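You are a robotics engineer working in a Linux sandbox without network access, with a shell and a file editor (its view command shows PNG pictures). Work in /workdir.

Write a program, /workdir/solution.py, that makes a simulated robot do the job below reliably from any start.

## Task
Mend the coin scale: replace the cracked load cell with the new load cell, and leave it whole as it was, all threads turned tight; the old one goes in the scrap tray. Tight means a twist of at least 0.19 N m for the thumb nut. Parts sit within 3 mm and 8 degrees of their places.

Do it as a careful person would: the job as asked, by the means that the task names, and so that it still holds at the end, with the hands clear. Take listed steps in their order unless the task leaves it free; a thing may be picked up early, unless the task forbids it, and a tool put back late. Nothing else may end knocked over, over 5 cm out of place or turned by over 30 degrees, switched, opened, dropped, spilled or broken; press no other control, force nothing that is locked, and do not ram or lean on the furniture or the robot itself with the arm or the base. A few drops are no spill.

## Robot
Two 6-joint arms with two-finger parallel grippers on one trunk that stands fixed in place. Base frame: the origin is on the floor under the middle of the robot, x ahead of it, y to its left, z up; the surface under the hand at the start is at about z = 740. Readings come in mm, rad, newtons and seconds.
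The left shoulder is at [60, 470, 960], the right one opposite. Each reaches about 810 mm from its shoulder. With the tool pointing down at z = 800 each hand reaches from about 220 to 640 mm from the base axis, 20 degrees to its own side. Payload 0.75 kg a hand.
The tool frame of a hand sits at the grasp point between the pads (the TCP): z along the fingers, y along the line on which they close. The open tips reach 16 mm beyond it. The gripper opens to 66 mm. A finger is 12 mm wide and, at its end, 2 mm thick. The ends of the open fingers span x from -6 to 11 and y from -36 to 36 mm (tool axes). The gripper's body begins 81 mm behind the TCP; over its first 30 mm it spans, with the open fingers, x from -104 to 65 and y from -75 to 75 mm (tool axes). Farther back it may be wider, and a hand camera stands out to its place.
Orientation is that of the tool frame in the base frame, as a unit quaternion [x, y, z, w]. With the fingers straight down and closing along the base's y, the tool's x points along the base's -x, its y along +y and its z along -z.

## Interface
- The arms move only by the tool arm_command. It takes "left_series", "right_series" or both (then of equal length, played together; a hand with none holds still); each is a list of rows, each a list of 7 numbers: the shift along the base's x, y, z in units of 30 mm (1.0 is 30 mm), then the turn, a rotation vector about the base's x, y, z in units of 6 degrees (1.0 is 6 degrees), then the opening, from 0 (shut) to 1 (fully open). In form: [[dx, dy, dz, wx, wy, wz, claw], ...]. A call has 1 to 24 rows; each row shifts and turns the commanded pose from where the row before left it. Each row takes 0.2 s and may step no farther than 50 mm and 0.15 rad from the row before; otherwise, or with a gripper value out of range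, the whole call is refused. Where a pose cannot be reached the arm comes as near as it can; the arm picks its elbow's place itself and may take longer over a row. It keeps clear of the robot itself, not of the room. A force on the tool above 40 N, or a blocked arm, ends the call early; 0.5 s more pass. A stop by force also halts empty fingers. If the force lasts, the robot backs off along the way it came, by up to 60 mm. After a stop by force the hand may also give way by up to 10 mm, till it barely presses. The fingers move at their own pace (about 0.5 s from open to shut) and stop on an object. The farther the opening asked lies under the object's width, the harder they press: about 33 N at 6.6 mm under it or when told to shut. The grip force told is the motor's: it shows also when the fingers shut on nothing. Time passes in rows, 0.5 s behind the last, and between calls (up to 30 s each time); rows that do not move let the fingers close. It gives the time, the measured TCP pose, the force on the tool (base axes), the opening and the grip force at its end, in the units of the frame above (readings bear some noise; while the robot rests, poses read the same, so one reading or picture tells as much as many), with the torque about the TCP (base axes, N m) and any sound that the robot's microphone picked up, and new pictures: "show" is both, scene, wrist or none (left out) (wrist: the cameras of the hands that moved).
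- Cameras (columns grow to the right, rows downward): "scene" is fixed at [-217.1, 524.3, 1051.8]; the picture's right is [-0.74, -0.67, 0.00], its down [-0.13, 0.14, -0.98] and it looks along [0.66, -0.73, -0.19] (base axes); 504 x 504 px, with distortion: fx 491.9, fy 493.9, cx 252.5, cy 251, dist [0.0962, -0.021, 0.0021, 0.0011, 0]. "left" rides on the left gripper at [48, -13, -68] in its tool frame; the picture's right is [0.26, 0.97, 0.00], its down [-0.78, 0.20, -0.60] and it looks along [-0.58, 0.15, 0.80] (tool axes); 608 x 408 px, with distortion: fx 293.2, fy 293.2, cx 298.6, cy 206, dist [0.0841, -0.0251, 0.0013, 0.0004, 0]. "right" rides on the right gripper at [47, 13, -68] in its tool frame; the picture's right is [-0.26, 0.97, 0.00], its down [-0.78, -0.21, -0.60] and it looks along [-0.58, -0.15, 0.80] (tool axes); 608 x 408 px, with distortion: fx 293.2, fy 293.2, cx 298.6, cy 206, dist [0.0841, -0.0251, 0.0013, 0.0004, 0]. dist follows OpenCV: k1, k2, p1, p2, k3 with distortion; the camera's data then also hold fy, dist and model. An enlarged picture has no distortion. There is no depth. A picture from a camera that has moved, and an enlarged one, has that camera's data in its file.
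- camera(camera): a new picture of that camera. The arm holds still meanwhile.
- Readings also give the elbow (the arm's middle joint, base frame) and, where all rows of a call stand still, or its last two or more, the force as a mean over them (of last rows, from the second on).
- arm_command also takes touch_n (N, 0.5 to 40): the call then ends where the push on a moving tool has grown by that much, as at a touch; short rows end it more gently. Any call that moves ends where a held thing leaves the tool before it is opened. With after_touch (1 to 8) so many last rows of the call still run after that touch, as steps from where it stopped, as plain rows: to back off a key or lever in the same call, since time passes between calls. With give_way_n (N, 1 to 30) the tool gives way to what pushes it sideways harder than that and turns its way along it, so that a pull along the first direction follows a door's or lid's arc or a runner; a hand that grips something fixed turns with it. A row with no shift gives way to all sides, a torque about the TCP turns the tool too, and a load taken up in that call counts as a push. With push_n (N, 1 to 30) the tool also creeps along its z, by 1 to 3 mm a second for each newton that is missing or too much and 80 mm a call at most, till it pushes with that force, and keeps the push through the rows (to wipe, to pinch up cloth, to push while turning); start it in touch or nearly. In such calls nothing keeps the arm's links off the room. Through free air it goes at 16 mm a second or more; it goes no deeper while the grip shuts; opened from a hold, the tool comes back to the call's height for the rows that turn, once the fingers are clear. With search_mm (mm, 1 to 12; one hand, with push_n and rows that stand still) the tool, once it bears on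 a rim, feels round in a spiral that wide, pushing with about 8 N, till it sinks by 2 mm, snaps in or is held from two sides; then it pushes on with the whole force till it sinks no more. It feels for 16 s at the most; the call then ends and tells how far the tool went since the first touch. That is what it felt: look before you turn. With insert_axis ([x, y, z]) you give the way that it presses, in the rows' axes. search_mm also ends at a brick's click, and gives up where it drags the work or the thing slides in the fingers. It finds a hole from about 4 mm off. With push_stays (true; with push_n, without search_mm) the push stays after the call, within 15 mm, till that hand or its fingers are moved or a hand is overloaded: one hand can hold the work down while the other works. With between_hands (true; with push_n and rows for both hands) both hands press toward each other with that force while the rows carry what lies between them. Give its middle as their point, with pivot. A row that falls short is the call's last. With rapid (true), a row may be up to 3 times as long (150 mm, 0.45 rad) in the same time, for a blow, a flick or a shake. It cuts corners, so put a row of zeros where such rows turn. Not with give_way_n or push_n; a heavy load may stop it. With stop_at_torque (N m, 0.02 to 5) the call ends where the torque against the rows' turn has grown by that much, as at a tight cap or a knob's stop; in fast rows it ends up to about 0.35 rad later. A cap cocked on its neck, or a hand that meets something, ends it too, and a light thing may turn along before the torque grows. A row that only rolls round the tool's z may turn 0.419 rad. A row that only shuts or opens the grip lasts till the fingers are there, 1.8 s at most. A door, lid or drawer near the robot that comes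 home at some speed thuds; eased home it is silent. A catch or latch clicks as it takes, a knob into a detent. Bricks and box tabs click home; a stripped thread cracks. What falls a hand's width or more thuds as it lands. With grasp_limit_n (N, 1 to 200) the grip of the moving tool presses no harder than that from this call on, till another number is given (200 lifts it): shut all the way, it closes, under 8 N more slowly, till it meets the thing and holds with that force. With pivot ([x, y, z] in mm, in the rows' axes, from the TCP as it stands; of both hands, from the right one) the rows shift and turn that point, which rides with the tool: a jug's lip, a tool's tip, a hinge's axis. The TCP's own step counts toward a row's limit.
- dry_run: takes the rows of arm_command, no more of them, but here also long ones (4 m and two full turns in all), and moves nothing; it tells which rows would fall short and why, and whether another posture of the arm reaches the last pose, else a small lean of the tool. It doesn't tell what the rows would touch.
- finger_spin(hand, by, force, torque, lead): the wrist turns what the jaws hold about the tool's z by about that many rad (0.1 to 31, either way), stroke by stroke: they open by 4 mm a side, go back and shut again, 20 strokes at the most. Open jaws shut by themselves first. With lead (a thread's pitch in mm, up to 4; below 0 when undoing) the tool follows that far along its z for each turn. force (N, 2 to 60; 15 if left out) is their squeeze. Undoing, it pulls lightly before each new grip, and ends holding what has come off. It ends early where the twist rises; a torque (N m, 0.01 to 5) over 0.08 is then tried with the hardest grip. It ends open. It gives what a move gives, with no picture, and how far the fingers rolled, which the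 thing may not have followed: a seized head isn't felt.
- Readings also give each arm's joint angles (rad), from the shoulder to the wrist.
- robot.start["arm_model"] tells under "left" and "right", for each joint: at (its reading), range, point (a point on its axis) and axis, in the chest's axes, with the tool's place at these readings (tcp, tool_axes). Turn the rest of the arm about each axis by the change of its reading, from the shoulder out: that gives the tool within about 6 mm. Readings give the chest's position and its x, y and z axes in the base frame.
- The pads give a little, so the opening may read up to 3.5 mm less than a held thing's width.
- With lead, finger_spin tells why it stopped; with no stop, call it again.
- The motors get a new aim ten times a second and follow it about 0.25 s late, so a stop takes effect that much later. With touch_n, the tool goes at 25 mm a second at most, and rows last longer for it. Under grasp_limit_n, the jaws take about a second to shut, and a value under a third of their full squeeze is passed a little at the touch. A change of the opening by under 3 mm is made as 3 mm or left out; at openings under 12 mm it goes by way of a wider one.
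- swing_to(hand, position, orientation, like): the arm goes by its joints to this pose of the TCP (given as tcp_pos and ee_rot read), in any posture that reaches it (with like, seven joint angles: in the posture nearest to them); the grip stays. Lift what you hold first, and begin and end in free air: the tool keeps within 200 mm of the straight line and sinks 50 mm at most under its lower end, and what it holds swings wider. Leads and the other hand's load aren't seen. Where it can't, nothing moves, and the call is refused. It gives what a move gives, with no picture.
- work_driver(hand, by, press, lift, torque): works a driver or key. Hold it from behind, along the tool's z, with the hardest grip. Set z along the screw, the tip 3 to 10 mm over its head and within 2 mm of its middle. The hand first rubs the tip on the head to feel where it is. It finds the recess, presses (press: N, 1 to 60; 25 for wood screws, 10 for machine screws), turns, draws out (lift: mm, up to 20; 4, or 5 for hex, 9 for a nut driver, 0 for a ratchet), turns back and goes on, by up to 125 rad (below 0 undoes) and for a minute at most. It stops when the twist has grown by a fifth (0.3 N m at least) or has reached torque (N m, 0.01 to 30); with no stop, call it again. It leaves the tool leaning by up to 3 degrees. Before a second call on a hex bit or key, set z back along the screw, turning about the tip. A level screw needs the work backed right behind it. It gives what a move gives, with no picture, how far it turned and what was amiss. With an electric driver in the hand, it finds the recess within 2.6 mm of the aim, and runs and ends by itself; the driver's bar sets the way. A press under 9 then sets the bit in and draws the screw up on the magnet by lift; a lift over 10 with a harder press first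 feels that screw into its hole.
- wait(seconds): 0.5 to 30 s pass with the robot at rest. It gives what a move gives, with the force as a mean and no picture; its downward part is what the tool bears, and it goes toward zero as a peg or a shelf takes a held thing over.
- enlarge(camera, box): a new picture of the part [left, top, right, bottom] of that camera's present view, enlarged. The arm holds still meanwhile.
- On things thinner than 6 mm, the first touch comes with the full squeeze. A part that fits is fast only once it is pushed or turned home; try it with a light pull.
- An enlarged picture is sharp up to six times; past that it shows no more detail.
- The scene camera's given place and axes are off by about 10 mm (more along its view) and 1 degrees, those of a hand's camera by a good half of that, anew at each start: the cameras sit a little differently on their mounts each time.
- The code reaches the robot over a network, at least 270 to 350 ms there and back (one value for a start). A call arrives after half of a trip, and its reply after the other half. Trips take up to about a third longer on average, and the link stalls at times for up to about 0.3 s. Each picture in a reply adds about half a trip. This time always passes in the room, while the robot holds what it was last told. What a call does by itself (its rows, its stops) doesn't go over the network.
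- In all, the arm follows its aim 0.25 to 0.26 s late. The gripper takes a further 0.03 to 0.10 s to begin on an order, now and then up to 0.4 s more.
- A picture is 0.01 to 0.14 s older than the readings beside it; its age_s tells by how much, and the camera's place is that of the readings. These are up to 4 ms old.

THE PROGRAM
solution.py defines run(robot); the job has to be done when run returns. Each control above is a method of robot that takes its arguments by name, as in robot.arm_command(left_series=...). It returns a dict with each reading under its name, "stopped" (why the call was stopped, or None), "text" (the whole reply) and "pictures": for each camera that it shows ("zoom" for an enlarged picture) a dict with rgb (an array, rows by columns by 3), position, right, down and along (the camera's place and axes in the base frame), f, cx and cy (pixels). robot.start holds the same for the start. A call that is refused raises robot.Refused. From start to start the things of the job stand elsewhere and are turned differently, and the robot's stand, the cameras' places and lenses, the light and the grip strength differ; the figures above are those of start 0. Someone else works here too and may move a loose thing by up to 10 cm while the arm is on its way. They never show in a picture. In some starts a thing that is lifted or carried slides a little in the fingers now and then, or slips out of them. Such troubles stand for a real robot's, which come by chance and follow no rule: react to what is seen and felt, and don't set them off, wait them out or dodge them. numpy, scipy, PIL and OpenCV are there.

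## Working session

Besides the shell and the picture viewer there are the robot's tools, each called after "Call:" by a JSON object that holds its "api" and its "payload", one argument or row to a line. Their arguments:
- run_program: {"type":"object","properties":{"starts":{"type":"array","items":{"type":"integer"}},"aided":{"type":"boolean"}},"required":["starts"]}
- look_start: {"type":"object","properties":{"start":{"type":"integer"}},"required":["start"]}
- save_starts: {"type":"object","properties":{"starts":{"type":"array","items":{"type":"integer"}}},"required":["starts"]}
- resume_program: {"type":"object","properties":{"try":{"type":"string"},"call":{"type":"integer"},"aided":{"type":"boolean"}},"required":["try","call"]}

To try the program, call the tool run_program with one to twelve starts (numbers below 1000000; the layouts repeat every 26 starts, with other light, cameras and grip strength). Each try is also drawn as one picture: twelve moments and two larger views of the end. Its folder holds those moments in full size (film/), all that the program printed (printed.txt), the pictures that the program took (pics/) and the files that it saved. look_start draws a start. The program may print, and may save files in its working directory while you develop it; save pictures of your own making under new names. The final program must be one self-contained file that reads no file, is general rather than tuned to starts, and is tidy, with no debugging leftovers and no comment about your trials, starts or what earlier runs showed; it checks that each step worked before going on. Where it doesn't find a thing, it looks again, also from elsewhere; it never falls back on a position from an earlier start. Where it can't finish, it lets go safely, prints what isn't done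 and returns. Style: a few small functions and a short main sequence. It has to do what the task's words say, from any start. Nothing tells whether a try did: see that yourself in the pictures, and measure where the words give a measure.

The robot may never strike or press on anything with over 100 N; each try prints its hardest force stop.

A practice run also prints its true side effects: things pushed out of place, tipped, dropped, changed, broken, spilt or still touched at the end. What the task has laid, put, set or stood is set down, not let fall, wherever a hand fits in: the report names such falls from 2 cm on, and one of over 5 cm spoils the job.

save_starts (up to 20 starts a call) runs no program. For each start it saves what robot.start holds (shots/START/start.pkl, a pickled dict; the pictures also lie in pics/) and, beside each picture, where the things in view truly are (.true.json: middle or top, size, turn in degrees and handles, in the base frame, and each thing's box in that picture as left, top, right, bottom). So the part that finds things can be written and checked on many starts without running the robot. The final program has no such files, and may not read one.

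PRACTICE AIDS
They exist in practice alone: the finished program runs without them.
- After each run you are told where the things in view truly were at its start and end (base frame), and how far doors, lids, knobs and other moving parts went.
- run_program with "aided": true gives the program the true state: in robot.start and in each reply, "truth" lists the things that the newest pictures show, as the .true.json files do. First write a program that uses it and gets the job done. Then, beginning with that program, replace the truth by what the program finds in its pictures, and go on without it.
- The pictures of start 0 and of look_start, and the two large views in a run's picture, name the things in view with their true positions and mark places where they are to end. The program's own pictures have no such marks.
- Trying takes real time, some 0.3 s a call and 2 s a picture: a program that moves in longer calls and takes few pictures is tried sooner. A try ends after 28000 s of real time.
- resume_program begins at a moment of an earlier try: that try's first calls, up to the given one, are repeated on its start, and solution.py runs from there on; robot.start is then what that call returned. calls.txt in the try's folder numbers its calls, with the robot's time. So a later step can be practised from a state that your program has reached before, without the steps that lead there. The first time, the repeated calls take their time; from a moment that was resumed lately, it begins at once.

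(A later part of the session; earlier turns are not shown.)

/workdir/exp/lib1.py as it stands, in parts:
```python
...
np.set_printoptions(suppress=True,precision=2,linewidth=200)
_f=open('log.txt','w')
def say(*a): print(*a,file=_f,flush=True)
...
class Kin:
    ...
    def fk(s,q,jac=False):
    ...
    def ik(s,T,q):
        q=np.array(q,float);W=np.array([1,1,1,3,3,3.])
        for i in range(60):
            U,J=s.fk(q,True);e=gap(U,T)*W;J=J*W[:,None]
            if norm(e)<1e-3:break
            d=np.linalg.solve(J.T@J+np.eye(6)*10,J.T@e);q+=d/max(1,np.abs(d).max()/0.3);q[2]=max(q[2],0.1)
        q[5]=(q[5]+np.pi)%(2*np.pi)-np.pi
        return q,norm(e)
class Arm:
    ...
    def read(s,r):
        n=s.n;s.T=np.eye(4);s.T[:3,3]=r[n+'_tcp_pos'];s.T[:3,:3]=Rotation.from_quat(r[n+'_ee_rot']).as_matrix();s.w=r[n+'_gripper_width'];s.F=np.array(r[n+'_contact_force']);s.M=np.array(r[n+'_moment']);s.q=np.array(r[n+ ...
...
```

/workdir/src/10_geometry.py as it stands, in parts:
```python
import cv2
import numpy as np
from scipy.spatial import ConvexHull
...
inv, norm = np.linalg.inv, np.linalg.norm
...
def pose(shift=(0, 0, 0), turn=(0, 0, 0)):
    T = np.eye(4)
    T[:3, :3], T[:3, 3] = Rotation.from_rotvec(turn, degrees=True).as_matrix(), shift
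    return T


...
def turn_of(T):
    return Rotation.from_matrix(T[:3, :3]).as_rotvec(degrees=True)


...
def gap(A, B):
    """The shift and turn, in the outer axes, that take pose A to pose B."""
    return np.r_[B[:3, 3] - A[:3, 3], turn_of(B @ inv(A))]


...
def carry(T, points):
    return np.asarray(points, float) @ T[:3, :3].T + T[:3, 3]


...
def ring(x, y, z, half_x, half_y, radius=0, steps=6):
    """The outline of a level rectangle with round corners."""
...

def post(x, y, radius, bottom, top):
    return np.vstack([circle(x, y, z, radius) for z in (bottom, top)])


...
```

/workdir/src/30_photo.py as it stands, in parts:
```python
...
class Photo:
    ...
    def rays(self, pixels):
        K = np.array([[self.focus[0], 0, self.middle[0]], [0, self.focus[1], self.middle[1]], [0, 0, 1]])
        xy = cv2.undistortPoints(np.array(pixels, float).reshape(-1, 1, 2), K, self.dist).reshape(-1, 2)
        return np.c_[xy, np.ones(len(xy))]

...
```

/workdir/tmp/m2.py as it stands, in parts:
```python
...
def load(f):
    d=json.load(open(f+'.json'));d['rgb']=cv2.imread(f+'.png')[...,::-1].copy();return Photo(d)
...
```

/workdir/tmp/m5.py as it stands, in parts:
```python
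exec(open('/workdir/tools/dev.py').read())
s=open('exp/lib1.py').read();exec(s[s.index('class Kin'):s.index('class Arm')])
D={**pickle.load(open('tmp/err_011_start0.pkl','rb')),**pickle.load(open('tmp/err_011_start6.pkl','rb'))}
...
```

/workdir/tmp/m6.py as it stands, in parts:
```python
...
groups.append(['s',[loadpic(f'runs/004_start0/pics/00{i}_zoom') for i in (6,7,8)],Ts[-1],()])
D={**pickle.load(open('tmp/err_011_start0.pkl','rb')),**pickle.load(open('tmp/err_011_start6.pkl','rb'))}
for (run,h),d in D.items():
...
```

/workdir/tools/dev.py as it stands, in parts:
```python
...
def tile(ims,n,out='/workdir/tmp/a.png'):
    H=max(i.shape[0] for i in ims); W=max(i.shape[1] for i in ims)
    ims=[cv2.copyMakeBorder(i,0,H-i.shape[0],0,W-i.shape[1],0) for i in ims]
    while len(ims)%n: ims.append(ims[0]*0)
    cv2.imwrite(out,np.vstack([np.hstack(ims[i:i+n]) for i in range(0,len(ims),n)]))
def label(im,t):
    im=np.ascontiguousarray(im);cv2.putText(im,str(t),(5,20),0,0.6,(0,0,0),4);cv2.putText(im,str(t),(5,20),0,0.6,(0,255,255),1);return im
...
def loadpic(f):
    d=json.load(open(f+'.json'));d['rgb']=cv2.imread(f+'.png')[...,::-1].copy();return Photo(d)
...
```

```bash
cd /workdir; ls start0/pics shots/13 shots/13/pics runs/011_start0 runs/011_start0/pics | head -60; cat shots/13/pics/*scene.true.json | head -c 6000; cat tmp/m4.py tmp/o2; cat tools/table.py
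```

```text
runs/011_start0:
calls.txt
film
film.png
log.pkl
log.txt
pics
printed.txt
solution.py

runs/011_start0/pics:
000_left.json
000_left.png
000_right.json
000_right.png
000_scene.json
000_scene.png
006_right.json
006_right.png
009_right.json
009_right.png
011_right.json
011_right.png
015_right.json
015_right.png
018_right.json
018_right.png
020_right.json
020_right.png
023_right.json
023_right.png
026_right.json
026_right.png
030_right.json
030_right.png
032_right.json
032_right.png
034_right.json
034_right.png
037_right.json
037_right.png
040_right.json
040_right.png
042_right.json
042_right.png
045_right.json
045_right.png
047_right.json
047_right.png
050_right.json
050_right.png
052_right.json
052_right.png
054_right.json
054_right.png
057_right.json
057_right.png
061_right.json
061_right.png
064_right.json
{"time_s": 0.0, "things": [{"name": "new load cell", "centre": [433.0, 312.0, 765.0], "size": [130.0, 22.0, 33.0], "yaw": -21.0, "tilt": 0, "foot_top_z": [749.0, 782.0], "box": [192, 268, 249, 292]}, {"name": "clamp plate", "centre": [458.0, 152.0, 803.0], "size": [28.0, 78.0, 9.0], "yaw": -90.0, "tilt": 0, "foot_top_z": [799.0, 808.0], "box": [268, 268, 298, 282]}, {"name": "scoop carrier", "centre": [458.0, 55.0, 809.0], "size": [60.0, 30.0, 20.0], "yaw": -90.0, "tilt": 0, "foot_top_z": [799.0, 819.0], "box": [306, 279, 341, 291]}, {"name": "coin scoop", "centre": [458.0, 55.0, 825.0], "size": [104.0, 57.0, 27.0], "yaw": -90.0, "tilt": 0, "foot_top_z": [812.0, 839.0], "box": [296, 259, 352, 285]}, {"name": "thumb nut", "centre": [430.0, 152.0, 814.0], "size": [26.0, 26.0, 13.0], "yaw": -90.0, "tilt": 0, "foot_top_z": [808.0, 821.0], "box": [270, 267, 283, 276]}, {"name": "thumb nut", "centre": [486.0, 152.0, 814.0], "size": [26.0, 26.0, 13.0], "yaw": -90.0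, "tilt": 0, "foot_top_z": [808.0, 821.0], "box": [287, 261, 299, 270]}, {"name": "cracked load cell", "centre": [458.0, 107.0, 793.0], "size": [130.0, 22.0, 33.0], "yaw": -90.0, "tilt": 0, "foot_top_z": [777.0, 810.0], "box": [274, 276, 332, 300]}, {"name": "scrap", "top": [343.0, -170.0, 753.0], "size": [184.0, 94.0], "yaw": -90.0}, {"name": "scrap tray", "centre": [343.0, -170.0, 764.0], "size": [190.0, 100.0, 30.0], "yaw": -90.0, "tilt": 0, "foot_top_z": [749.0, 779.0], "box": [332, 322, 465, 380]}, {"name": "repair job board", "centre": [413.0, 80.0, 747.0], "size": [740.0, 290.0, 15.0], "yaw": -90.0, "tilt": 0, "foot_top_z": [740.0, 755.0], "box": [148, 262, 491, 385]}, {"name": "coin scale base", "centre": [458.0, 80.0, 783.0], "size": [216.0, 136.0, 68.0], "yaw": -90.0, "tilt": 0, "foot_top_z": [749.0, 817.0], "box": [251, 276, 377, 329]}, {"name": "leaflet", "centre": [709.0, 136.0, 873.0], "size": [420.0, 193.0, 265.0], "yaw": -97.0, "tilt": 0, "foot_top_z": [740.0, 1005.0], "box": [265, 152, 461, 311]}]}exec(open('/workdir/tools/dev.py').read());exec(open('tools/pmodel.py').read())
par=pickle.load(open('tmp/ba1.pkl','rb'))[0];par['str']=5;par['sty']=-25;sh=build(par)['s']
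out={}
for run in sys.argv[1:]:
    L=pickle.load(open(f'runs/{run}/log.pkl','rb'));S=at(*L[0]['base'][:2],749)
    for h in ('left','right'):
        E=[e for e in L[1:] if e['hand']==h]
        F=calib(h,[(Photo(e['pic']),e['w']) for e in E if e['tag']=='claw']);bl=[(finger_block(66),F,1.0)]
        print(run,h,six(inv(MOUNT0[h])@inv(F)))
        rec=[]
        for e in E:
            if e['tag']!='v':continue
            ph=Photo(e['pic']);T0=F@inv(e['T'])@S
            T,share,sd=lock(ph,sh,T0,bl=bl,reach=50)
            true=S@inv(T)@F
            rec.append(dict(T=e['T'],q=e['q'],true=true,share=share,sd=sd,cam=T,aim=e['aim'],told=ph.told,F=e['F']))
        out[run,h]=dict(rec=rec,F=F,model=L[0]['model'][h])
        print(np.array([r['share'] for r in rec]),flush=True)
pickle.dump(out,open('tmp/err_%s.pkl'%sys.argv[1],'wb'))
011_start6 left [ 2.31  0.66  0.61  0.17 -0.26  0.01]
[0.81 0.78 0.81 0.82 0.8  0.81 0.81 0.81 0.81 0.81 0.81 0.78 0.82 0.8  0.8  0.8  0.81 0.8  0.82 0.81 0.8  0.83 0.82 0.82 0.79 0.81 0.83 0.79 0.81 0.81 0.81 0.81 0.79 0.81]
011_start6 right [ 2.28 -3.13 -6.74  0.88  0.16 -0.02]
[0.8  0.81 0.82 0.82 0.79 0.84 0.84 0.84 0.8  0.81 0.83 0.79 0.8  0.8  0.8  0.8  0.81 0.84 0.8  0.85 0.81 0.81 0.82 0.82 0.84 0.79 0.82 0.85 0.81 0.82 0.82 0.82 0.8  0.84]
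import json,glob,pickle,numpy as np,sys
for s in range(40):
    th={}
    for c in ['scene','left','right']:
        for t in json.load(open(f'shots/{s}/pics/000_{c}.true.json'))['things']:
            n=t['name']
            if n=='thumb nut':
                th.setdefault(n,set()).add(tuple(t['centre']))
            else: th[n]=t
    d=pickle.load(open(f'shots/{s}/start.pkl','rb'))
    f=lambda n: (th[n]['centre'],th[n]['yaw'],th[n].get('tilt')) if n in th else None
    print(s,'base',f('coin scale base'),'new',f('new load cell'),'tray',f('scrap tray'),'board',f('repair job board'),'leaf',f('leaflet'), 'cam',d['pictures']['scene']['position'], [k for k in th if k not in ('new load cell','clamp plate','scoop carrier','coin scoop','thumb nut','cracked load cell','scrap','scrap tray','repair job board','coin scale base','leaflet')])
```

View /workdir/start0/pics/000_scene.png

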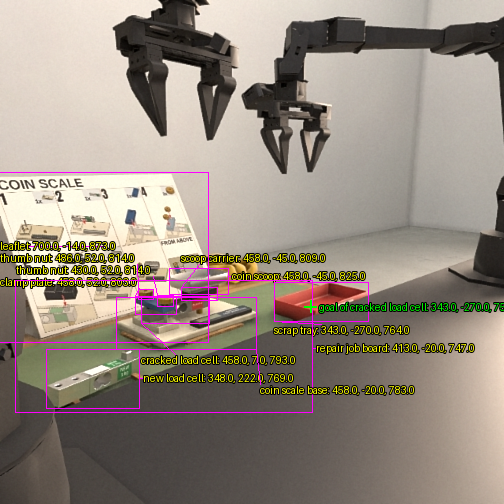

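View /workdir/start0/pics/000_left.png

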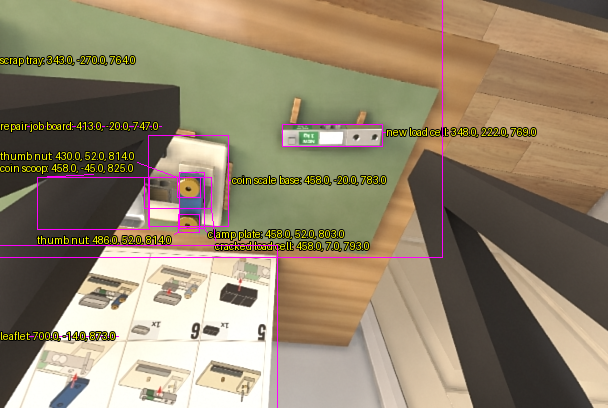

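```bash
cd /workdir; cat > tmp/v.py <<'E'
exec(open('/workdir/tools/dev.py').read())
L=pickle.load(open('runs/011_start0/log.pkl','rb'))
E=[e for e in L[1:] if e['tag']=='v']
ims=[label(np.ascontiguousarray(E[i]['pic']['rgb'][...,::-1]),(i,E[i]['hand'],E[i]['T'][:3,3].round())) for i in (0,5,12,20,36,41,50,60,65)]
tile(ims,3)
print(L[0]['model']['left'])
print(pickle.load(open('tmp/ba2.pkl','rb'))[0])
E
python3 tmp/v.py; python3 tools/table.py | head -27 | cut -c1-260
```

```text
{'at': [1.03987, 0.14312, 0.00017, 1.30359, 0.00209, 1.71671, 1.0369], 'range': [[-3.05433, 3.05433], [-1.81514, 1.22173], [0.0, 0.0], [0.03491, 3.10669], [-3.05433, 3.05433], [-1.8326, 2.19911], [-3.05433, 3.05433]], 'point': [[60.0, 470.0, -48.1], [60.0, 470.0, 0.0], [60.0, 470.0, 0.0], [111.5, 382.3, 288.4], [212.0, 211.1, 313.2], [262.3, 125.6, 325.6], [260.9, 127.4, 220.9]], 'axis': [[0.0, 0.0, -1.0], [0.8623, 0.5064, 0.0], [0.0, 0.0, 0.0], [0.8623, 0.5064, 0.0], [-0.5025, 0.8557, -0.1238], [0.8624, 0.5061, -0.0022], [0.0129, -0.0178, 0.9998]], 'slides': [False, False, False, False, False, False, False], 'tcp': [259.8, 129.1, 125.9], 'tool_axes': [[-0.9999, 0.0023, 0.0122], [0.0025, 0.9998, 0.0177], [-0.0121, 0.0178, -0.9998]]}
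0 base ([458.0, -20.0, 783.0], -90.0, 0) new ([348.0, 222.0, 769.0], -78.0, 3) tray ([343.0, -270.0, 764.0], -90.0, 0) board ([413.0, -20.0, 747.0], -90.0, 0) leaf ([700.0, -14.0, 873.0], -86.0, 0) cam [-217.1  524.3 1051.8] []
1 base ([508.0, 80.0, 783.0], -90.0, 0) new ([344.0, 306.0, 765.0], -174.0, 0) tray ([393.0, -170.0, 764.0], -90.0, 0) board ([463.0, 80.0, 747.0], -90.0, 0) leaf ([741.0, 176.0, 873.0], -96.0, 0) cam [ 316.4  681.6 1513.9] []
2 base ([508.0, -120.0, 783.0], -90.0, 0) new ([494.0, 94.0, 765.0], -79.0, 0) tray ([393.0, -370.0, 764.0], -90.0, 0) board ([463.0, -120.0, 747.0], -90.0, 0) leaf ([770.0, -132.0, 873.0], -92.0, 0) cam [ 245.4    4.7 1694.8] []
3 base ([458.0, 30.0, 783.0], -90.0, 0) new ([441.0, 256.0, 765.0], -151.0, 0) tray ([343.0, -220.0, 764.0], -90.0, 0) board ([413.0, 30.0, 747.0], -90.0, 0) leaf None cam [  47.9 -845.7 1671.3] []
4 base ([508.0, -120.0, 783.0], -90.0, 0) new ([466.0, 110.0, 765.0], -66.0, 0) tray ([393.0, -370.0, 764.0], -90.0, 0) board ([463.0, -120.0, 747.0], -90.0, 0) leaf None cam [ 136.2  667.5 1709.3] []
5 base ([458.0, -20.0, 783.0], -90.0, 0) new ([468.0, 210.0, 765.0], 108.0, 0) tray ([343.0, -270.0, 764.0], -90.0, 0) board ([413.0, -20.0, 747.0], -90.0, 0) leaf None cam [ 158.8  861.  1665.1] []
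6 base ([458.0, -70.0, 783.0], -90.0, 0) new ([370.0, 145.0, 765.0], -12.0, 0) tray ([343.0, -320.0, 764.0], -90.0, 0) board ([413.0, -70.0, 747.0], -90.0, 0) leaf ([719.0, -70.0, 873.0], -89.0, 0) cam [-107.7  354.8 1368. ] []
7 base ([458.0, -20.0, 783.0], -90.0, 0) new ([383.0, 193.0, 765.0], 149.0, 0) tray ([343.0, -270.0, 764.0], -90.0, 0) board ([413.0, -20.0, 747.0], -90.0, 0) leaf ([691.0, -19.0, 873.0], -90.0, 0) cam [-307.6 1063.7 1750.4] []
8 base ([458.0, -70.0, 783.0], -90.0, 0) new ([450.0, 160.0, 765.0], 87.0, 0) tray ([343.0, -320.0, 764.0], -90.0, 0) board ([413.0, -70.0, 747.0], -90.0, 0) leaf ([697.0, -94.0, 873.0], -90.0, 0) cam [-227.5  455.1 1060.6] []
9 base ([458.0, -20.0, 783.0], -90.0, 0) new ([402.0, 184.0, 765.0], 163.0, 0) tray ([343.0, -270.0, 764.0], -90.0, 0) board ([413.0, -20.0, 747.0], -90.0, 0) leaf ([680.0, 52.0, 873.0], -88.0, 0) cam [ 192.9  622.8 1345.5] []
10 base ([458.0, -70.0, 783.0], -90.0, 0) new ([407.0, 176.0, 765.0], 33.0, 0) tray ([343.0, -320.0, 764.0], -90.0, 0) board ([413.0, -70.0, 747.0], -90.0, 0) leaf ([702.0, -38.0, 873.0], -87.0, 0) cam [-177.  488. 1076.] []
11 base ([458.0, -20.0, 783.0], -90.0, 0) new ([422.0, 205.0, 765.0], -155.0, 0) tray ([343.0, -270.0, 764.0], -90.0, 0) board ([413.0, -20.0, 747.0], -90.0, 0) leaf ([731.0, 26.0, 873.0], -91.0, 0) cam [  26.8  842.7 1604.1] []
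12 base ([458.0, 30.0, 783.0], -90.0, 0) new ([426.0, 277.0, 765.0], -121.0, 0) tray ([343.0, -220.0, 764.0], -90.0, 0) board ([413.0, 30.0, 747.0], -90.0, 0) leaf ([707.0, 129.0, 873.0], -97.0, 0) cam [  63.    61.7 1722.4] []
13 base ([458.0, 80.0, 783.0], -90.0, 0) new ([433.0, 312.0, 765.0], -21.0, 0) tray ([343.0, -170.0, 764.0], -90.0, 0) board ([413.0, 80.0, 747.0], -90.0, 0) leaf ([709.0, 136.0, 873.0], -97.0, 0) cam [-555.4 -643.6 1220.7] []
14 base ([458.0, -20.0, 783.0], -90.0, 0) new ([366.0, 206.0, 769.0], -115.0, 6) tray ([343.0, -270.0, 764.0], -90.0, 0) board ([413.0, -20.0, 747.0], -90.0, 0) leaf ([681.0, -34.0, 873.0], -87.0, 0) cam [-1.5000e+00  8.4810e+02  1.5721e+03] []
15 base ([458.0, -20.0, 783.0], -90.0, 0) new ([328.0, 215.0, 771.0], -90.0, 0) tray ([343.0, -270.0, 764.0], -90.0, 0) board ([413.0, -20.0, 747.0], -90.0, 0) leaf ([713.0, -26.0, 873.0], -87.0, 0) cam [ 230.5 -661.  1431.6] []
16 base ([458.0, -20.0, 783.0], -90.0, 0) new ([416.0, 202.0, 765.0], -179.0, 0) tray ([343.0, -270.0, 764.0], -90.0, 0) board ([413.0, -20.0, 747.0], -90.0, 0) leaf None cam [ -14.8  884.7 1581.8] []
17 base ([458.0, -70.0, 783.0], -90.0, 0) new ([401.0, 155.0, 765.0], 83.0, 0) tray ([343.0, -320.0, 764.0], -90.0, 0) board ([413.0, -70.0, 747.0], -90.0, 0) leaf ([689.0, -4.0, 873.0], -86.0, 0) cam [-490.1  617.3 1273.4] []
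18 base ([458.0, -20.0, 783.0], -90.0, 0) new ([323.0, 197.0, 771.0], -69.0, 0) tray ([343.0, -270.0, 764.0], -90.0, 0) board ([413.0, -20.0, 747.0], -90.0, 0) leaf None cam [  -7.1  914.6 1568.8] []
19 base ([508.0, -120.0, 783.0], -90.0, 0) new ([472.0, 97.0, 765.0], -106.0, 0) tray ([393.0, -370.0, 764.0], -90.0, 0) board ([463.0, -120.0, 747.0], -90.0, 0) leaf ([751.0, -117.0, 873.0], -83.0, 0) cam [ 183.9  526.3 1315.8] ['duster']
20 base ([458.0, -70.0, 783.0], -90.0, 0) new ([421.0, 140.0, 765.0], -56.0, 0) tray ([343.0, -320.0, 764.0], -90.0, 0) board ([413.0, -70.0, 747.0], -90.0, 0) leaf ([724.0, -99.0, 873.0], -92.0, 0) cam [ 212.4 -288.2 1687.1] ['duster']
21 base ([458.0, 30.0, 783.0], -90.0, 0) new ([400.0, 270.0, 765.0], -156.0, 0) tray ([343.0, -220.0, 764.0], -90.0, 0) board ([413.0, 30.0, 747.0], -90.0, 0) leaf ([708.0, 25.0, 873.0], -93.0, 0) cam [ 151.7  218.5 1667.4] []
22 base ([458.0, 80.0, 783.0], -90.0, 0) new ([376.0, 313.0, 769.0], -151.0, 4) tray ([343.0, -170.0, 764.0], -90.0, 0) board ([413.0, 80.0, 747.0], -90.0, 0) leaf None cam [ 220.9  744.1 1338.3] []
23 base ([458.0, -20.0, 783.0], -90.0, 0) new ([413.0, 212.0, 765.0], 177.0, 0) tray ([343.0, -270.0, 764.0], -90.0, 0) board ([413.0, -20.0, 747.0], -90.0, 0) leaf ([704.0, 64.0, 873.0], -93.0, 0) cam [-106.1  -74.7 2039.8] []
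24 base ([458.0, -20.0, 783.0], -90.0, 0) new ([302.0, 184.0, 765.0], 38.0, 0) tray ([343.0, -270.0, 764.0], -90.0, 0) board ([413.0, -20.0, 747.0], -90.0, 0) leaf ([704.0, 0.0, 873.0], -97.0, 0) cam [ -40.2  856.3 1580.9] ['duster']
25 base ([458.0, -20.0, 783.0], -90.0, 0) new ([413.0, 191.0, 765.0], -87.0, 0) tray ([343.0, -270.0, 764.0], -90.0, 0) board ([413.0, -20.0, 747.0], -90.0, 0) leaf ([725.0, -52.0, 873.0], -89.0, 0) cam [ 177.4 -222.3 1685.9] []
26 base ([458.0, -20.0, 783.0], -90.0, 0) new ([348.0, 222.0, 769.0], -78.0, 3) tray ([343.0, -270.0, 764.0], -90.0, 0) board ([413.0, -20.0, 747.0], -90.0, 0) leaf ([700.0, -14.0, 873.0], -86.0, 0) cam [ 160.7  548.  1456.1] []Traceback (most recent call last):
  File "/workdir/tmp/v.py", line 7, in <module>
    print(pickle.load(open('tmp/ba2.pkl','rb'))[0])
          ~~~~~~~~~~~~~~~~~~~~~~~~~~~~~~~~~~~~~^^^
KeyError: 0
Exception ignored on flushing sys.stdout:
BrokenPipeError: [Errno 32] Broken pipe
```

View /workdir/tmp/a.png

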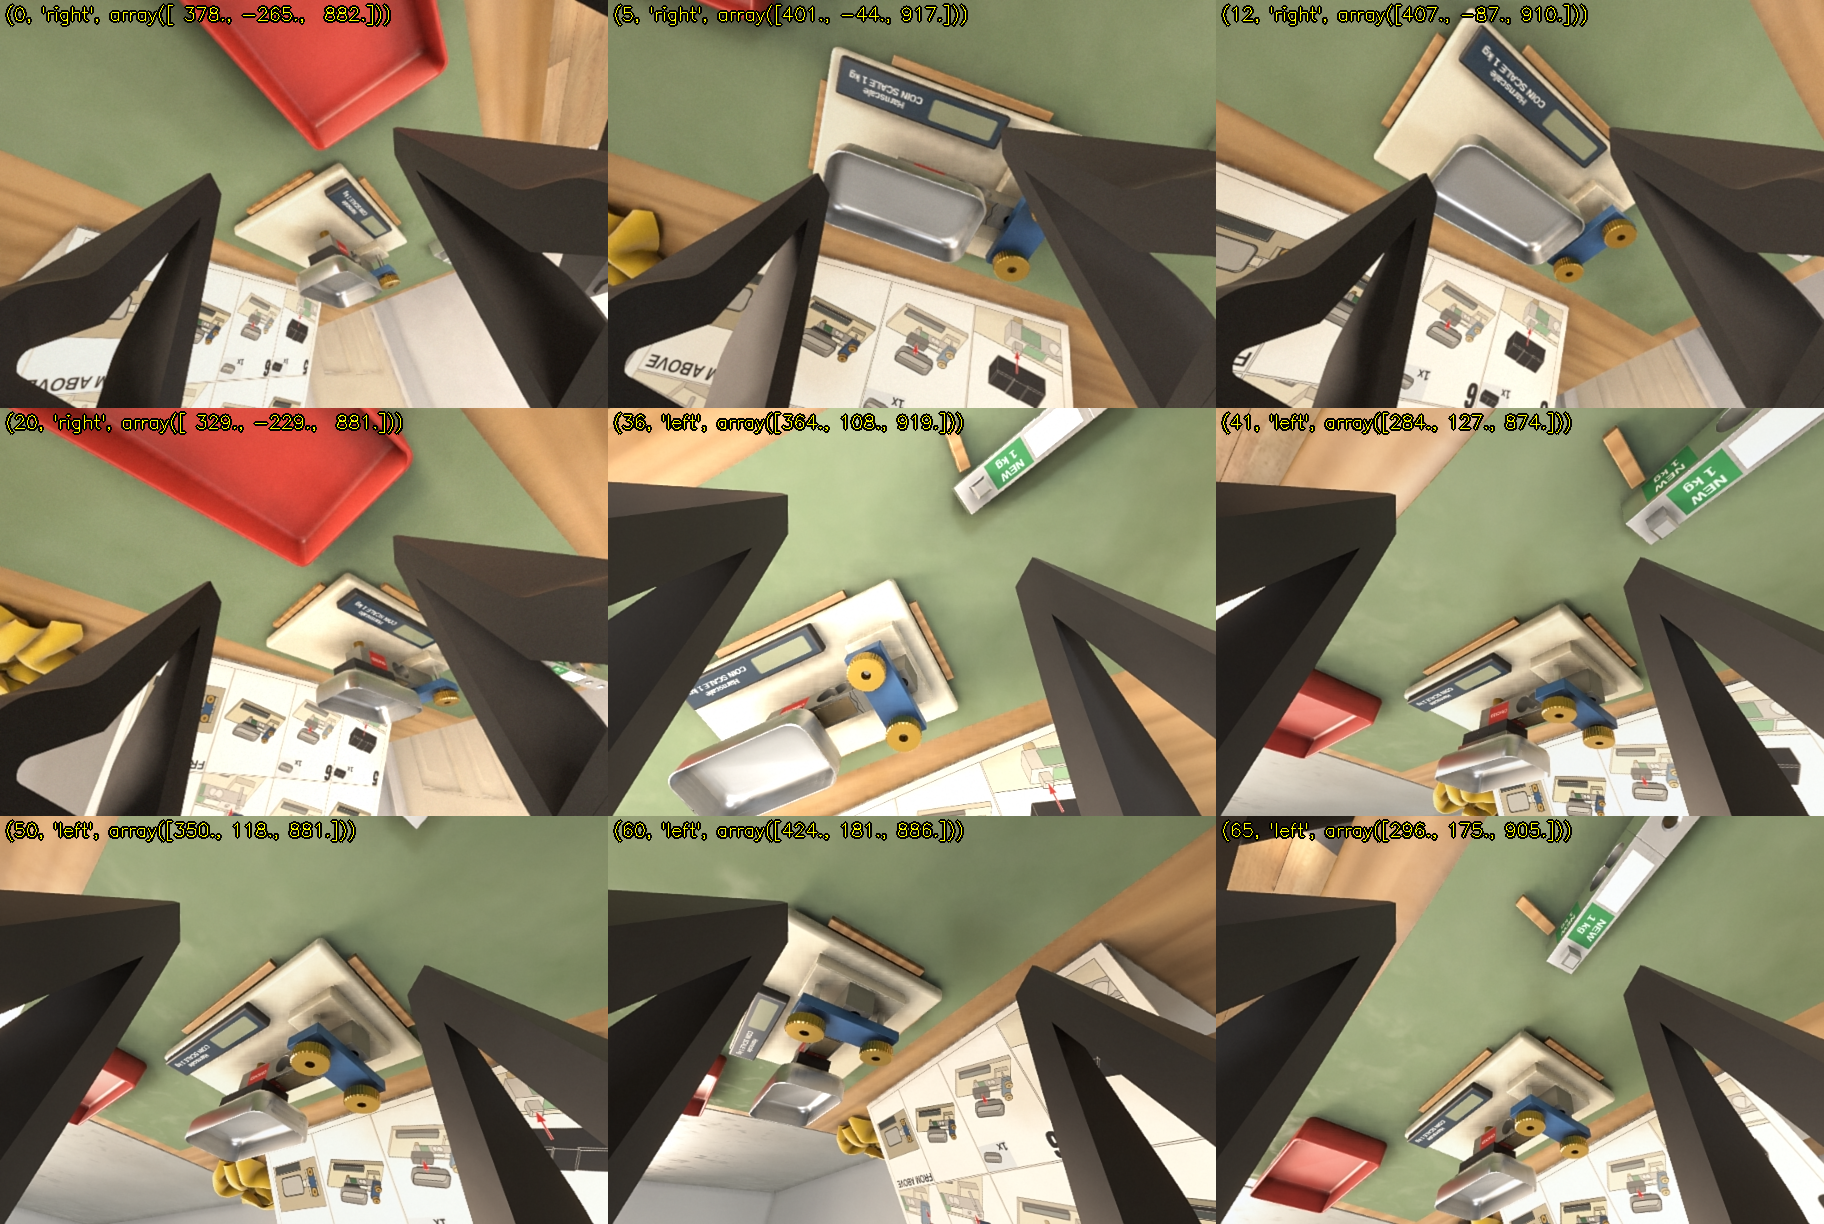

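```bash
cd /workdir; cat > tmp/v.py <<'E'
exec(open('/workdir/tools/dev.py').read())
print({k:round(float(v),2) for k,v in pickle.load(open('tmp/ba2.pkl','rb')).items()})
src=open('exp/lib1.py').read().replace("_f=open('log.txt','w')","_f=sys.stdout");exec(src)
D=pickle.load(open('tmp/err_011_start0.pkl','rb'))
for k,d in D.items():
    K=Kin(d['model'],np.array([0,0,960.]))
    dq=np.array([K.ik(r['T'],r['q'])[0]-r['q'] for r in d['rec']])*1000
    e=np.array([gap(K.fk(r['q']),r['T']) for r in d['rec']])
    print(k,'ik-q',dq.mean(0),dq.std(0),'fk',e.mean(0),e.std(0))
    u=np.array([K.ik(r['aim'],r['q'])[0]-r['q'] for r in d['rec']])*1000
    q=np.array([r['q'] for r in d['rec']]);s=np.sign(np.diff(q,axis=0));big=np.abs(np.diff(q,axis=0))>0.03
    print('  plus',np.array([u[1:,j][big[:,j]&(s[:,j]>0)].mean() for j in range(6)]),np.array([u[1:,j][big[:,j]&(s[:,j]>0)].std() for j in range(6)]))
    print('  minus',np.array([u[1:,j][big[:,j]&(s[:,j]<0)].mean() for j in range(6)]),np.array([u[1:,j][big[:,j]&(s[:,j]<0)].std() for j in range(6)]))
d=pickle.load(open('shots/13/start.pkl','rb'));print(d.keys());print(d['text'][:1500]);print({k:v for k,v in d['pictures']['left'].items() if k!='rgb'})
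E
python3 tmp/v.py; head -30 runs/011_start0/calls.txt | cut -c1-200; tail -3 runs/011_start0/calls.txt | cut -c1-200
```

```text
{'bx': 68.0, 'by': 108.0, 'b0': 3.08, 'b1': 15.68, 'br': 3.38, 'px': 37.31, 'py0': 50.41, 'py1': 94.01, 'dx0': -65.63, 'dx1': -40.42, 'dy0': -97.76, 'dy1': 30.85, 'dz': 24.45, 'd0': 16.5, 'lx0': -60.72, 'lx1': -45.44, 'ly0': -25.88, 'ly1': 23.94, 'lz': 25.01, 'c0': 68.32, 'c1': 76.0, 'cy': 64.53, 'cz': 4.36, 'e0': 108.87, 'e1': 116.0, 'ex': 40.71, 'plx': 38.82, 'ply': 13.85, 'plz0': 50.3, 'plz1': 58.81, 'nr': 12.88, 'nz0': 63.67, 'nz1': 71.35, 'nh': 3.44, 'nb': 6.79, 'sr': 2.97, 'sx': 27.95, 'sy': 51.39, 'sz': 89.49, 'src': 10.28, 'sz1': 75.15, 'sz2': 71.21, 'si': 1.87, 'kx': 16.51, 'ky': 32.45, 'kz': 62.3, 'cx': 10.74, 'cy0': -37.85, 'cy1': 91.85, 'cz0': 27.89, 'cz1': 50.0, 'hx': 14.79, 'hy': 30.12, 'sty': -25.0, 'str': 5.78, 'plyc': 72.0}
('011_start0', 'left') ik-q [-0.12 -0.2   0.28 -0.34  0.13 -0.25] [0.79 0.89 1.45 0.94 1.62 1.59] fk [ 0.    0.16  0.    0.02 -0.01 -0.01] [0.28 0.29 0.33 0.07 0.05 0.07]
  plus [ 12.21   5.24   1.42 -15.54  -1.89  20.85] [ 5.4   8.72 11.25 13.9  20.14 19.28]
  minus [  7.72 -15.1  -20.13 -21.26  -7.14  20.74] [ 3.43  8.61 15.4  16.64 11.34 16.93]
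('011_start0', 'right') ik-q [ 0.15  0.6  -0.64 -0.32  0.12 -0.12] [0.74 1.23 1.91 1.38 1.39 1.41] fk [ 0.07  0.04 -0.1  -0.02 -0.01  0.01] [0.26 0.27 0.34 0.06 0.07 0.07]
  plus [ 11.15  -8.55  12.17 -15.03 -13.    14.65] [ 3.88 15.4   7.09 11.44 19.55 13.82]
  minus [  2.1  -17.76  10.03 -21.68 -17.54  10.79] [ 6.51  9.3  30.67 11.41 12.82 11.45]
('011_start3', 'left') ik-q [-0.13  0.04 -0.02 -0.16  0.04  0.57] [0.74 0.68 0.9  1.2  1.22 1.42] fk [ 0.08  0.06 -0.02  0.    0.    0.03] [0.28 0.22 0.27 0.07 0.06 0.07]
  plus [  1.74   6.03  -0.73 -13.26  11.55   8.47] [ 6.74  6.3  10.96 22.07 13.66 17.4 ]
  minus [ -3.03 -12.36 -25.83 -21.73 -12.32  17.93] [ 4.59 10.58 10.85 11.55 13.2  13.44]
('011_start3', 'right') ik-q [ 0.33  0.33 -0.81 -0.3   0.52  0.15] [0.7  1.28 1.96 1.04 1.76 1.12] fk [-0.05  0.12  0.04 -0.01 -0.01  0.02] [0.26 0.22 0.34 0.06 0.07 0.06]
  plus [  9.41 -12.3   25.13 -19.07 -36.66  22.23] [ 4.27 20.54 14.85  6.57 27.71 17.15]
  minus [ -0.   -20.04  28.77 -23.19 -27.91   4.6 ] [ 2.66 12.   38.58 13.02 16.89 10.31]
dict_keys(['stopped', 'text', 'clock', 'left_tcp_pos', 'left_ee_rot', 'left_contact_force', 'left_moment', 'left_gripper_width', 'left_grasp_force', 'left_joint angles', 'left_elbow', 'right_tcp_pos', 'right_ee_rot', 'right_contact_force', 'right_moment', 'right_gripper_width', 'right_grasp_force', 'right_joint angles', 'right_elbow', 'chest position', 'chest axes', 'pictures', 'arm_model'])
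clock: 0.0
left_tcp_pos: [433.4, 347.9, 1034.4]
left_ee_rot: [0.0, 1.0, 0.004, -0.01]
left_contact_force: [0.9, -0.1, -0.5]
left_moment: [-0.01, 0.0, 0.03]
left_gripper_width: 65.9
left_grasp_force: 0.1
left_joint angles: [0.316, 0.129, 0.0, 1.494, 0.0, 1.539, 0.316]
left_elbow: [152.9, 440.0, 1250.1]
right_tcp_pos: [281.1, -61.0, 1030.0]
right_ee_rot: [-0.003, 1.0, -0.01, -0.004]
right_contact_force: [0.0, 0.4, -0.4]
right_moment: [-0.02, 0.02, -0.02]
right_gripper_width: 65.9
right_grasp_force: 0.2
right_joint angles: [1.075, 0.391, 0.0, 1.129, 0.0, 1.642, 1.068]
right_elbow: [140.8, -320.8, 1214.9]
chest position: [-0.0, 0.1, 960.0]
chest axes: [[1.0, 0.0004, 0.0], [-0.0004, 1.0, 0.0], [0.0, 0.0, 1.0]]
{'position': array([ 387. ,  335.5, 1102.3]), 'right': array([-0.26,  0.97,  0.01]), 'down': array([0.79, 0.2 , 0.58]), 'along': array([ 0.56,  0.16, -0.81]), 'f': 293.2, 'cx': 298.6, 'cy': 206.0, 'fy': 293.2, 'dist': array([ 0.08, -0.03,  0.  ,  0.  ,  0.  ]), 'model': 'radial', 'age_s': 0.023}
1 3.5 s arm_command
2 7.8 s arm_command
3 10.8 s arm_command
4 12.5 s arm_command
5 12.8 s camera
6 14.8 s arm_command
7 15.1 s camera
8 17.1 s arm_command
9 17.4 s camera
10 19.2 s arm_command
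11 23.8 s arm_command
12 24.1 s camera
13 28.2 s arm_command
14 28.6 s camera
15 31.6 s arm_command
16 31.9 s camera
17 34.3 s arm_command
18 34.7 s camera
19 39.5 s arm_command
20 39.9 s camera
21 45.7 s arm_command
22 46.9 s arm_command
23 47.2 s camera
24 48.7 s arm_command
25 49.0 s camera
26 50.4 s arm_command
27 50.7 s camera
28 54.5 s arm_command
29 54.8 s camera
30 58.7 s arm_command
157 290.4 s arm_command
158 290.7 s camera
159 293.7 s arm_command
```

```bash
cd /workdir; mkdir -p old; cp -r src old/src0; python3 - <<'E'
import re
s=open('src/10_geometry.py').read()
s=s.replace("""    T[:3, :3], T[:3, 3] = Rotation.from_rotvec(turn, degrees=True).as_matrix(), shift""","""    T[:3, :3], T[:3, 3] = cv2.Rodrigues(np.radians(np.array(turn, float)))[0], shift""")
s=s.replace("""def post(x, y""","""def slab(half_x, half_y, bottom, top, radius):
    \"\"\"A block with all its edges rounded.\"\"\"
    rings = []
    for a in np.radians([0, 30, 60, 90]):
        out, rise = radius * np.cos(a) + 0.05, radius * (1 - np.sin(a))
        rings += [ring(0, 0, z, half_x - radius + out, half_y - radius + out, out, 3)
                  for z in (bottom + rise, top - rise)]
    return np.vstack(rings)


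def post(x, y""")
s+='''

def joined(placed):
    """One shape out of several (shape, pose)."""
    whole = copy.copy(placed[0][0])
    whole.planes = [planes @ inv(T) for shape, T in placed for planes in shape.planes]
    whole.points = np.vstack([carry(T, shape.points) for shape, T in placed])
    whole.steps = np.vstack([shape.steps @ T[:3, :3].T for shape, T in placed])
    whole.normals = np.vstack([shape.normals @ T[:3, :3].T for shape, T in placed])
    whole.sharp = np.concatenate([shape.sharp for shape, _ in placed])
    return whole
'''
s=s.replace("import cv2\n","import copy\nfrom functools import lru_cache\n\nimport cv2\n")
open('src/10_geometry.py','w').write(s)
E
cat > tmp/v.py <<'E'
exec(open('/workdir/tools/dev.py').read())
import timeit
T=pose((1,2,3),(10,20,170))
print(timeit.timeit(lambda:pose((1,2,3),(10,20,30)),number=2000)/2e-3,timeit.timeit(lambda:turn_of(T),number=2000)/2e-3,timeit.timeit(lambda:gap(T,T),number=2000)/2e-3,timeit.timeit(lambda:np.cross(T[:3,:3],T[:3,:3]),number=2000)/2e-3)
# zoom on the gripper body from the scene pictures
ims=[]
for s in (0,8,10,13):
    im=cv2.imread(f'shots/{s}/pics/000_scene.png');ims.append(cv2.resize(im,None,fx=1.6,fy=1.6,interpolation=cv2.INTER_CUBIC))
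tile(ims,2)
E
python3 tmp/v.py
```

```text
8.123454499582294 32.71823300019605 43.38701249980659 15.36173400018015
```

View /workdir/tmp/a.png

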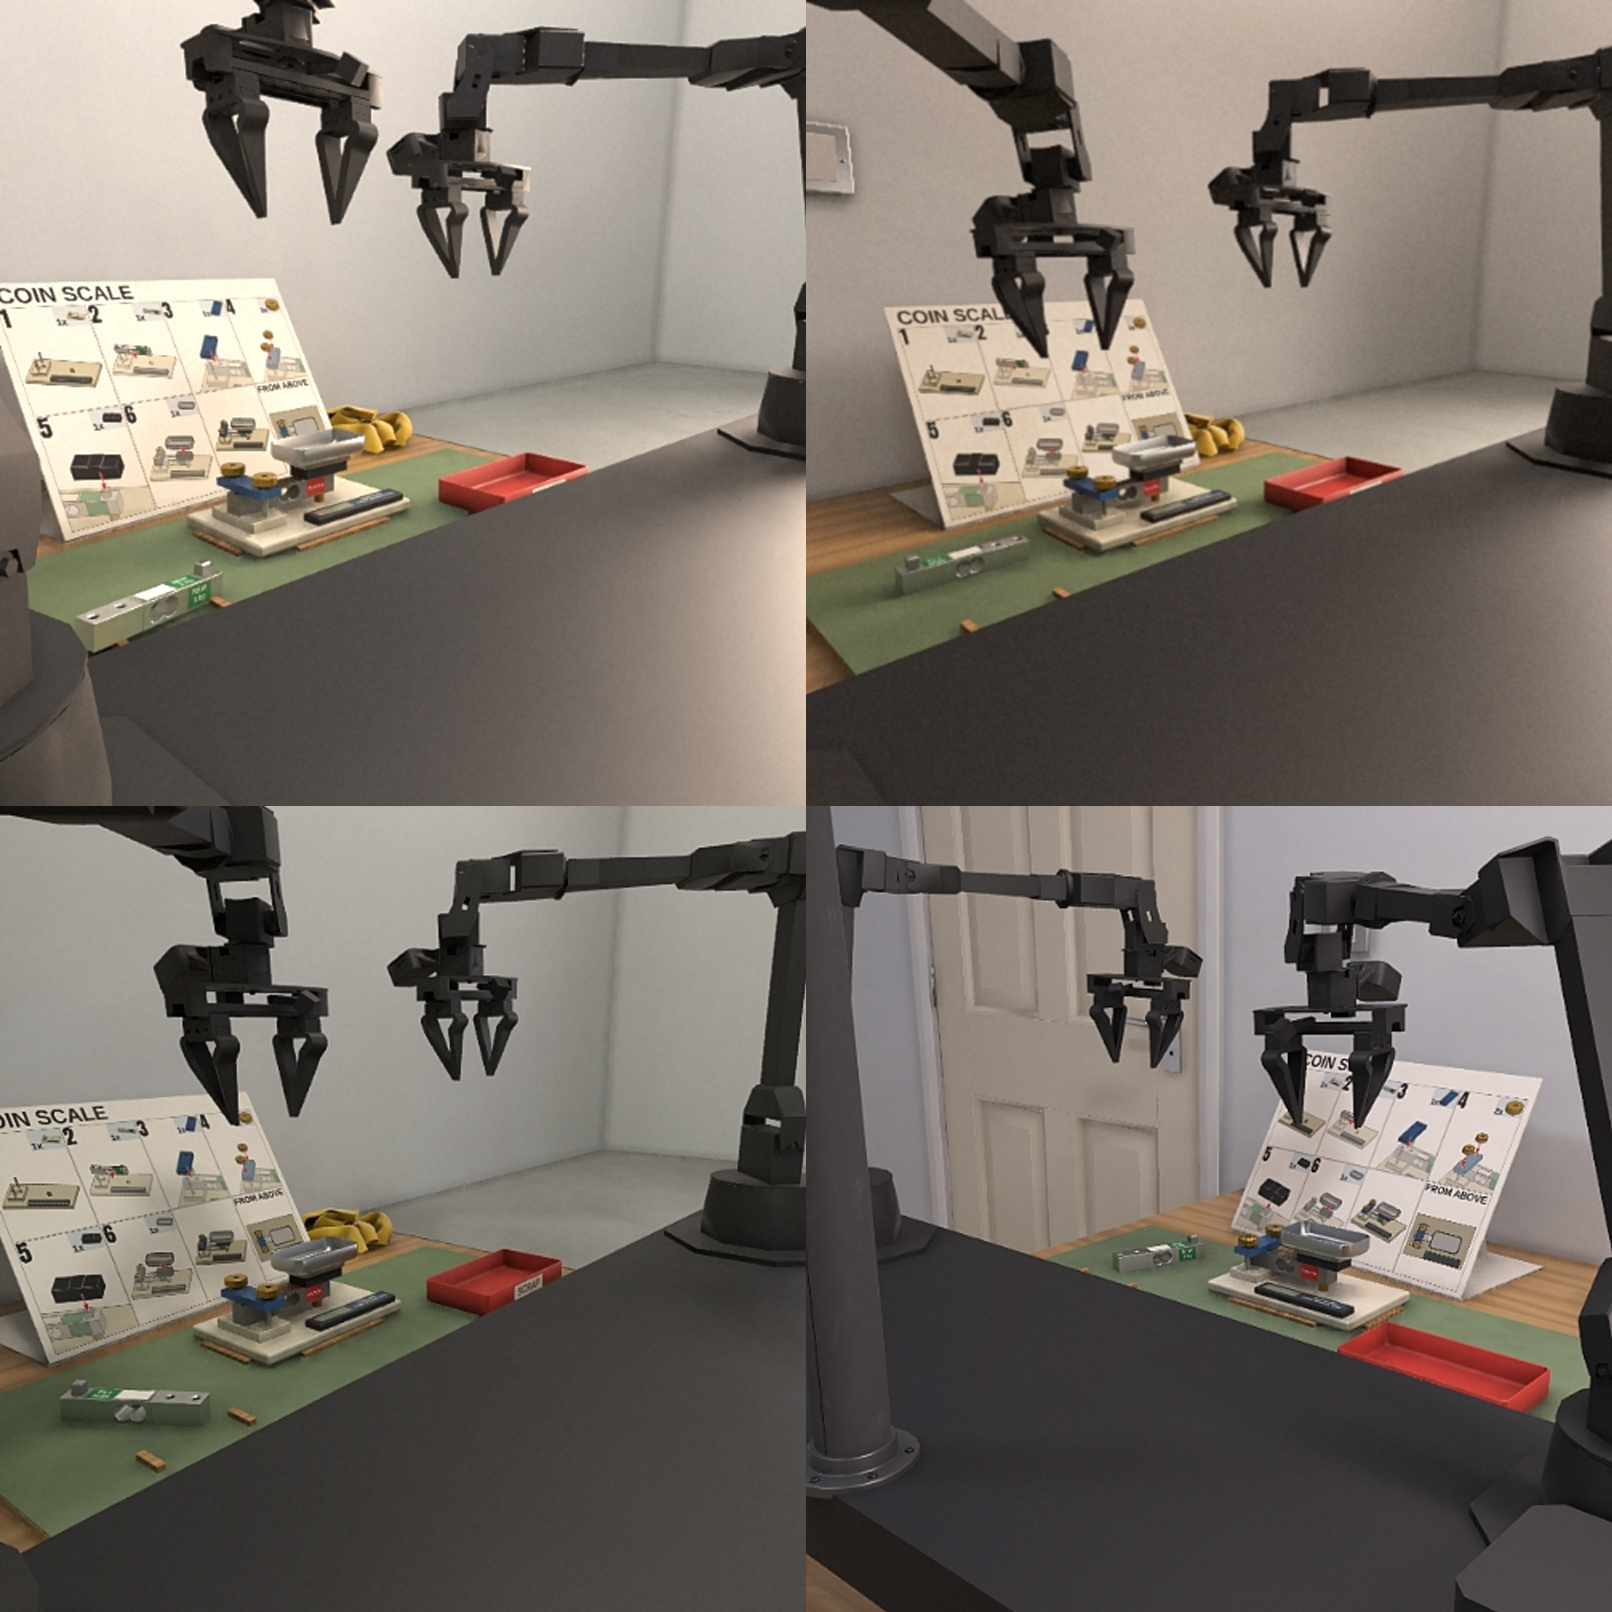

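```bash
cd /workdir; cat > tmp/v.py <<'E'
exec(open('/workdir/tools/dev.py').read())
def ray(s,uv):
    ph=loadpic(f'shots/{s}/pics/000_scene');d=ph.told[:3,:3]@ph.rays([uv])[0];return ph.told[:3,3],d
for s,pts in ((0,[(0,690),(700,432)]),(8,[(0,690),(640,450)]),(10,[(25,1548-806),(560,1283-806)]),(13,[(870-806,1188-806),(1510-806,1425-806)])):
    for p in pts:
        o,d=ray(s,np.array(p)/1.6);print(s,[(o+d*(z-o[2])/d[2]).round() for z in (800,833,850)])
# leaflet
for s,pts,y in ((0,[(63,540),(273,280)],None),(13,[(1460-806,1300-806),(1542-806,1077-806)],None)):
    for p,z in zip(pts,(740,1005)):
        o,d=ray(s,np.array(p)/1.6);print('leaf',s,(o+d*(z-o[2])/d[2]).round())
ims=[cv2.imread(f'shots/{s}/pics/000_scene.png') for s in (3,15,2,12,5,1)]
tile(ims,3)
E
python3 tmp/v.py
```

```text
0 [array([246., 362., 800.]), array([185., 383., 833.]), array([154., 394., 850.])]
0 [array([ 207., -559.,  800.]), array([ 151., -417.,  833.]), array([ 123., -344.,  850.])]
8 [array([259., 341., 800.]), array([197., 356., 833.]), array([165., 363., 850.])]
8 [array([ 282., -531.,  800.]), array([ 217., -406.,  833.]), array([ 184., -342.,  850.])]
10 [array([217., 345., 800.]), array([170., 363., 833.]), array([146., 371., 850.])]
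10 [array([ 209., -230.,  800.]), array([ 163., -144.,  833.]), array([ 139., -100.,  850.])]
13 [array([356., 847., 800.]), array([285., 730., 833.]), array([248., 670., 850.])]
13 [array([ 248., -299.,  800.]), array([ 185., -326.,  833.]), array([ 153., -340.,  850.])]
leaf 0 [615. 159. 740.]
leaf 0 [ 768. -259. 1005.]
leaf 13 [650. -47. 740.]
leaf 13 [ 866.  -40. 1005.]
```

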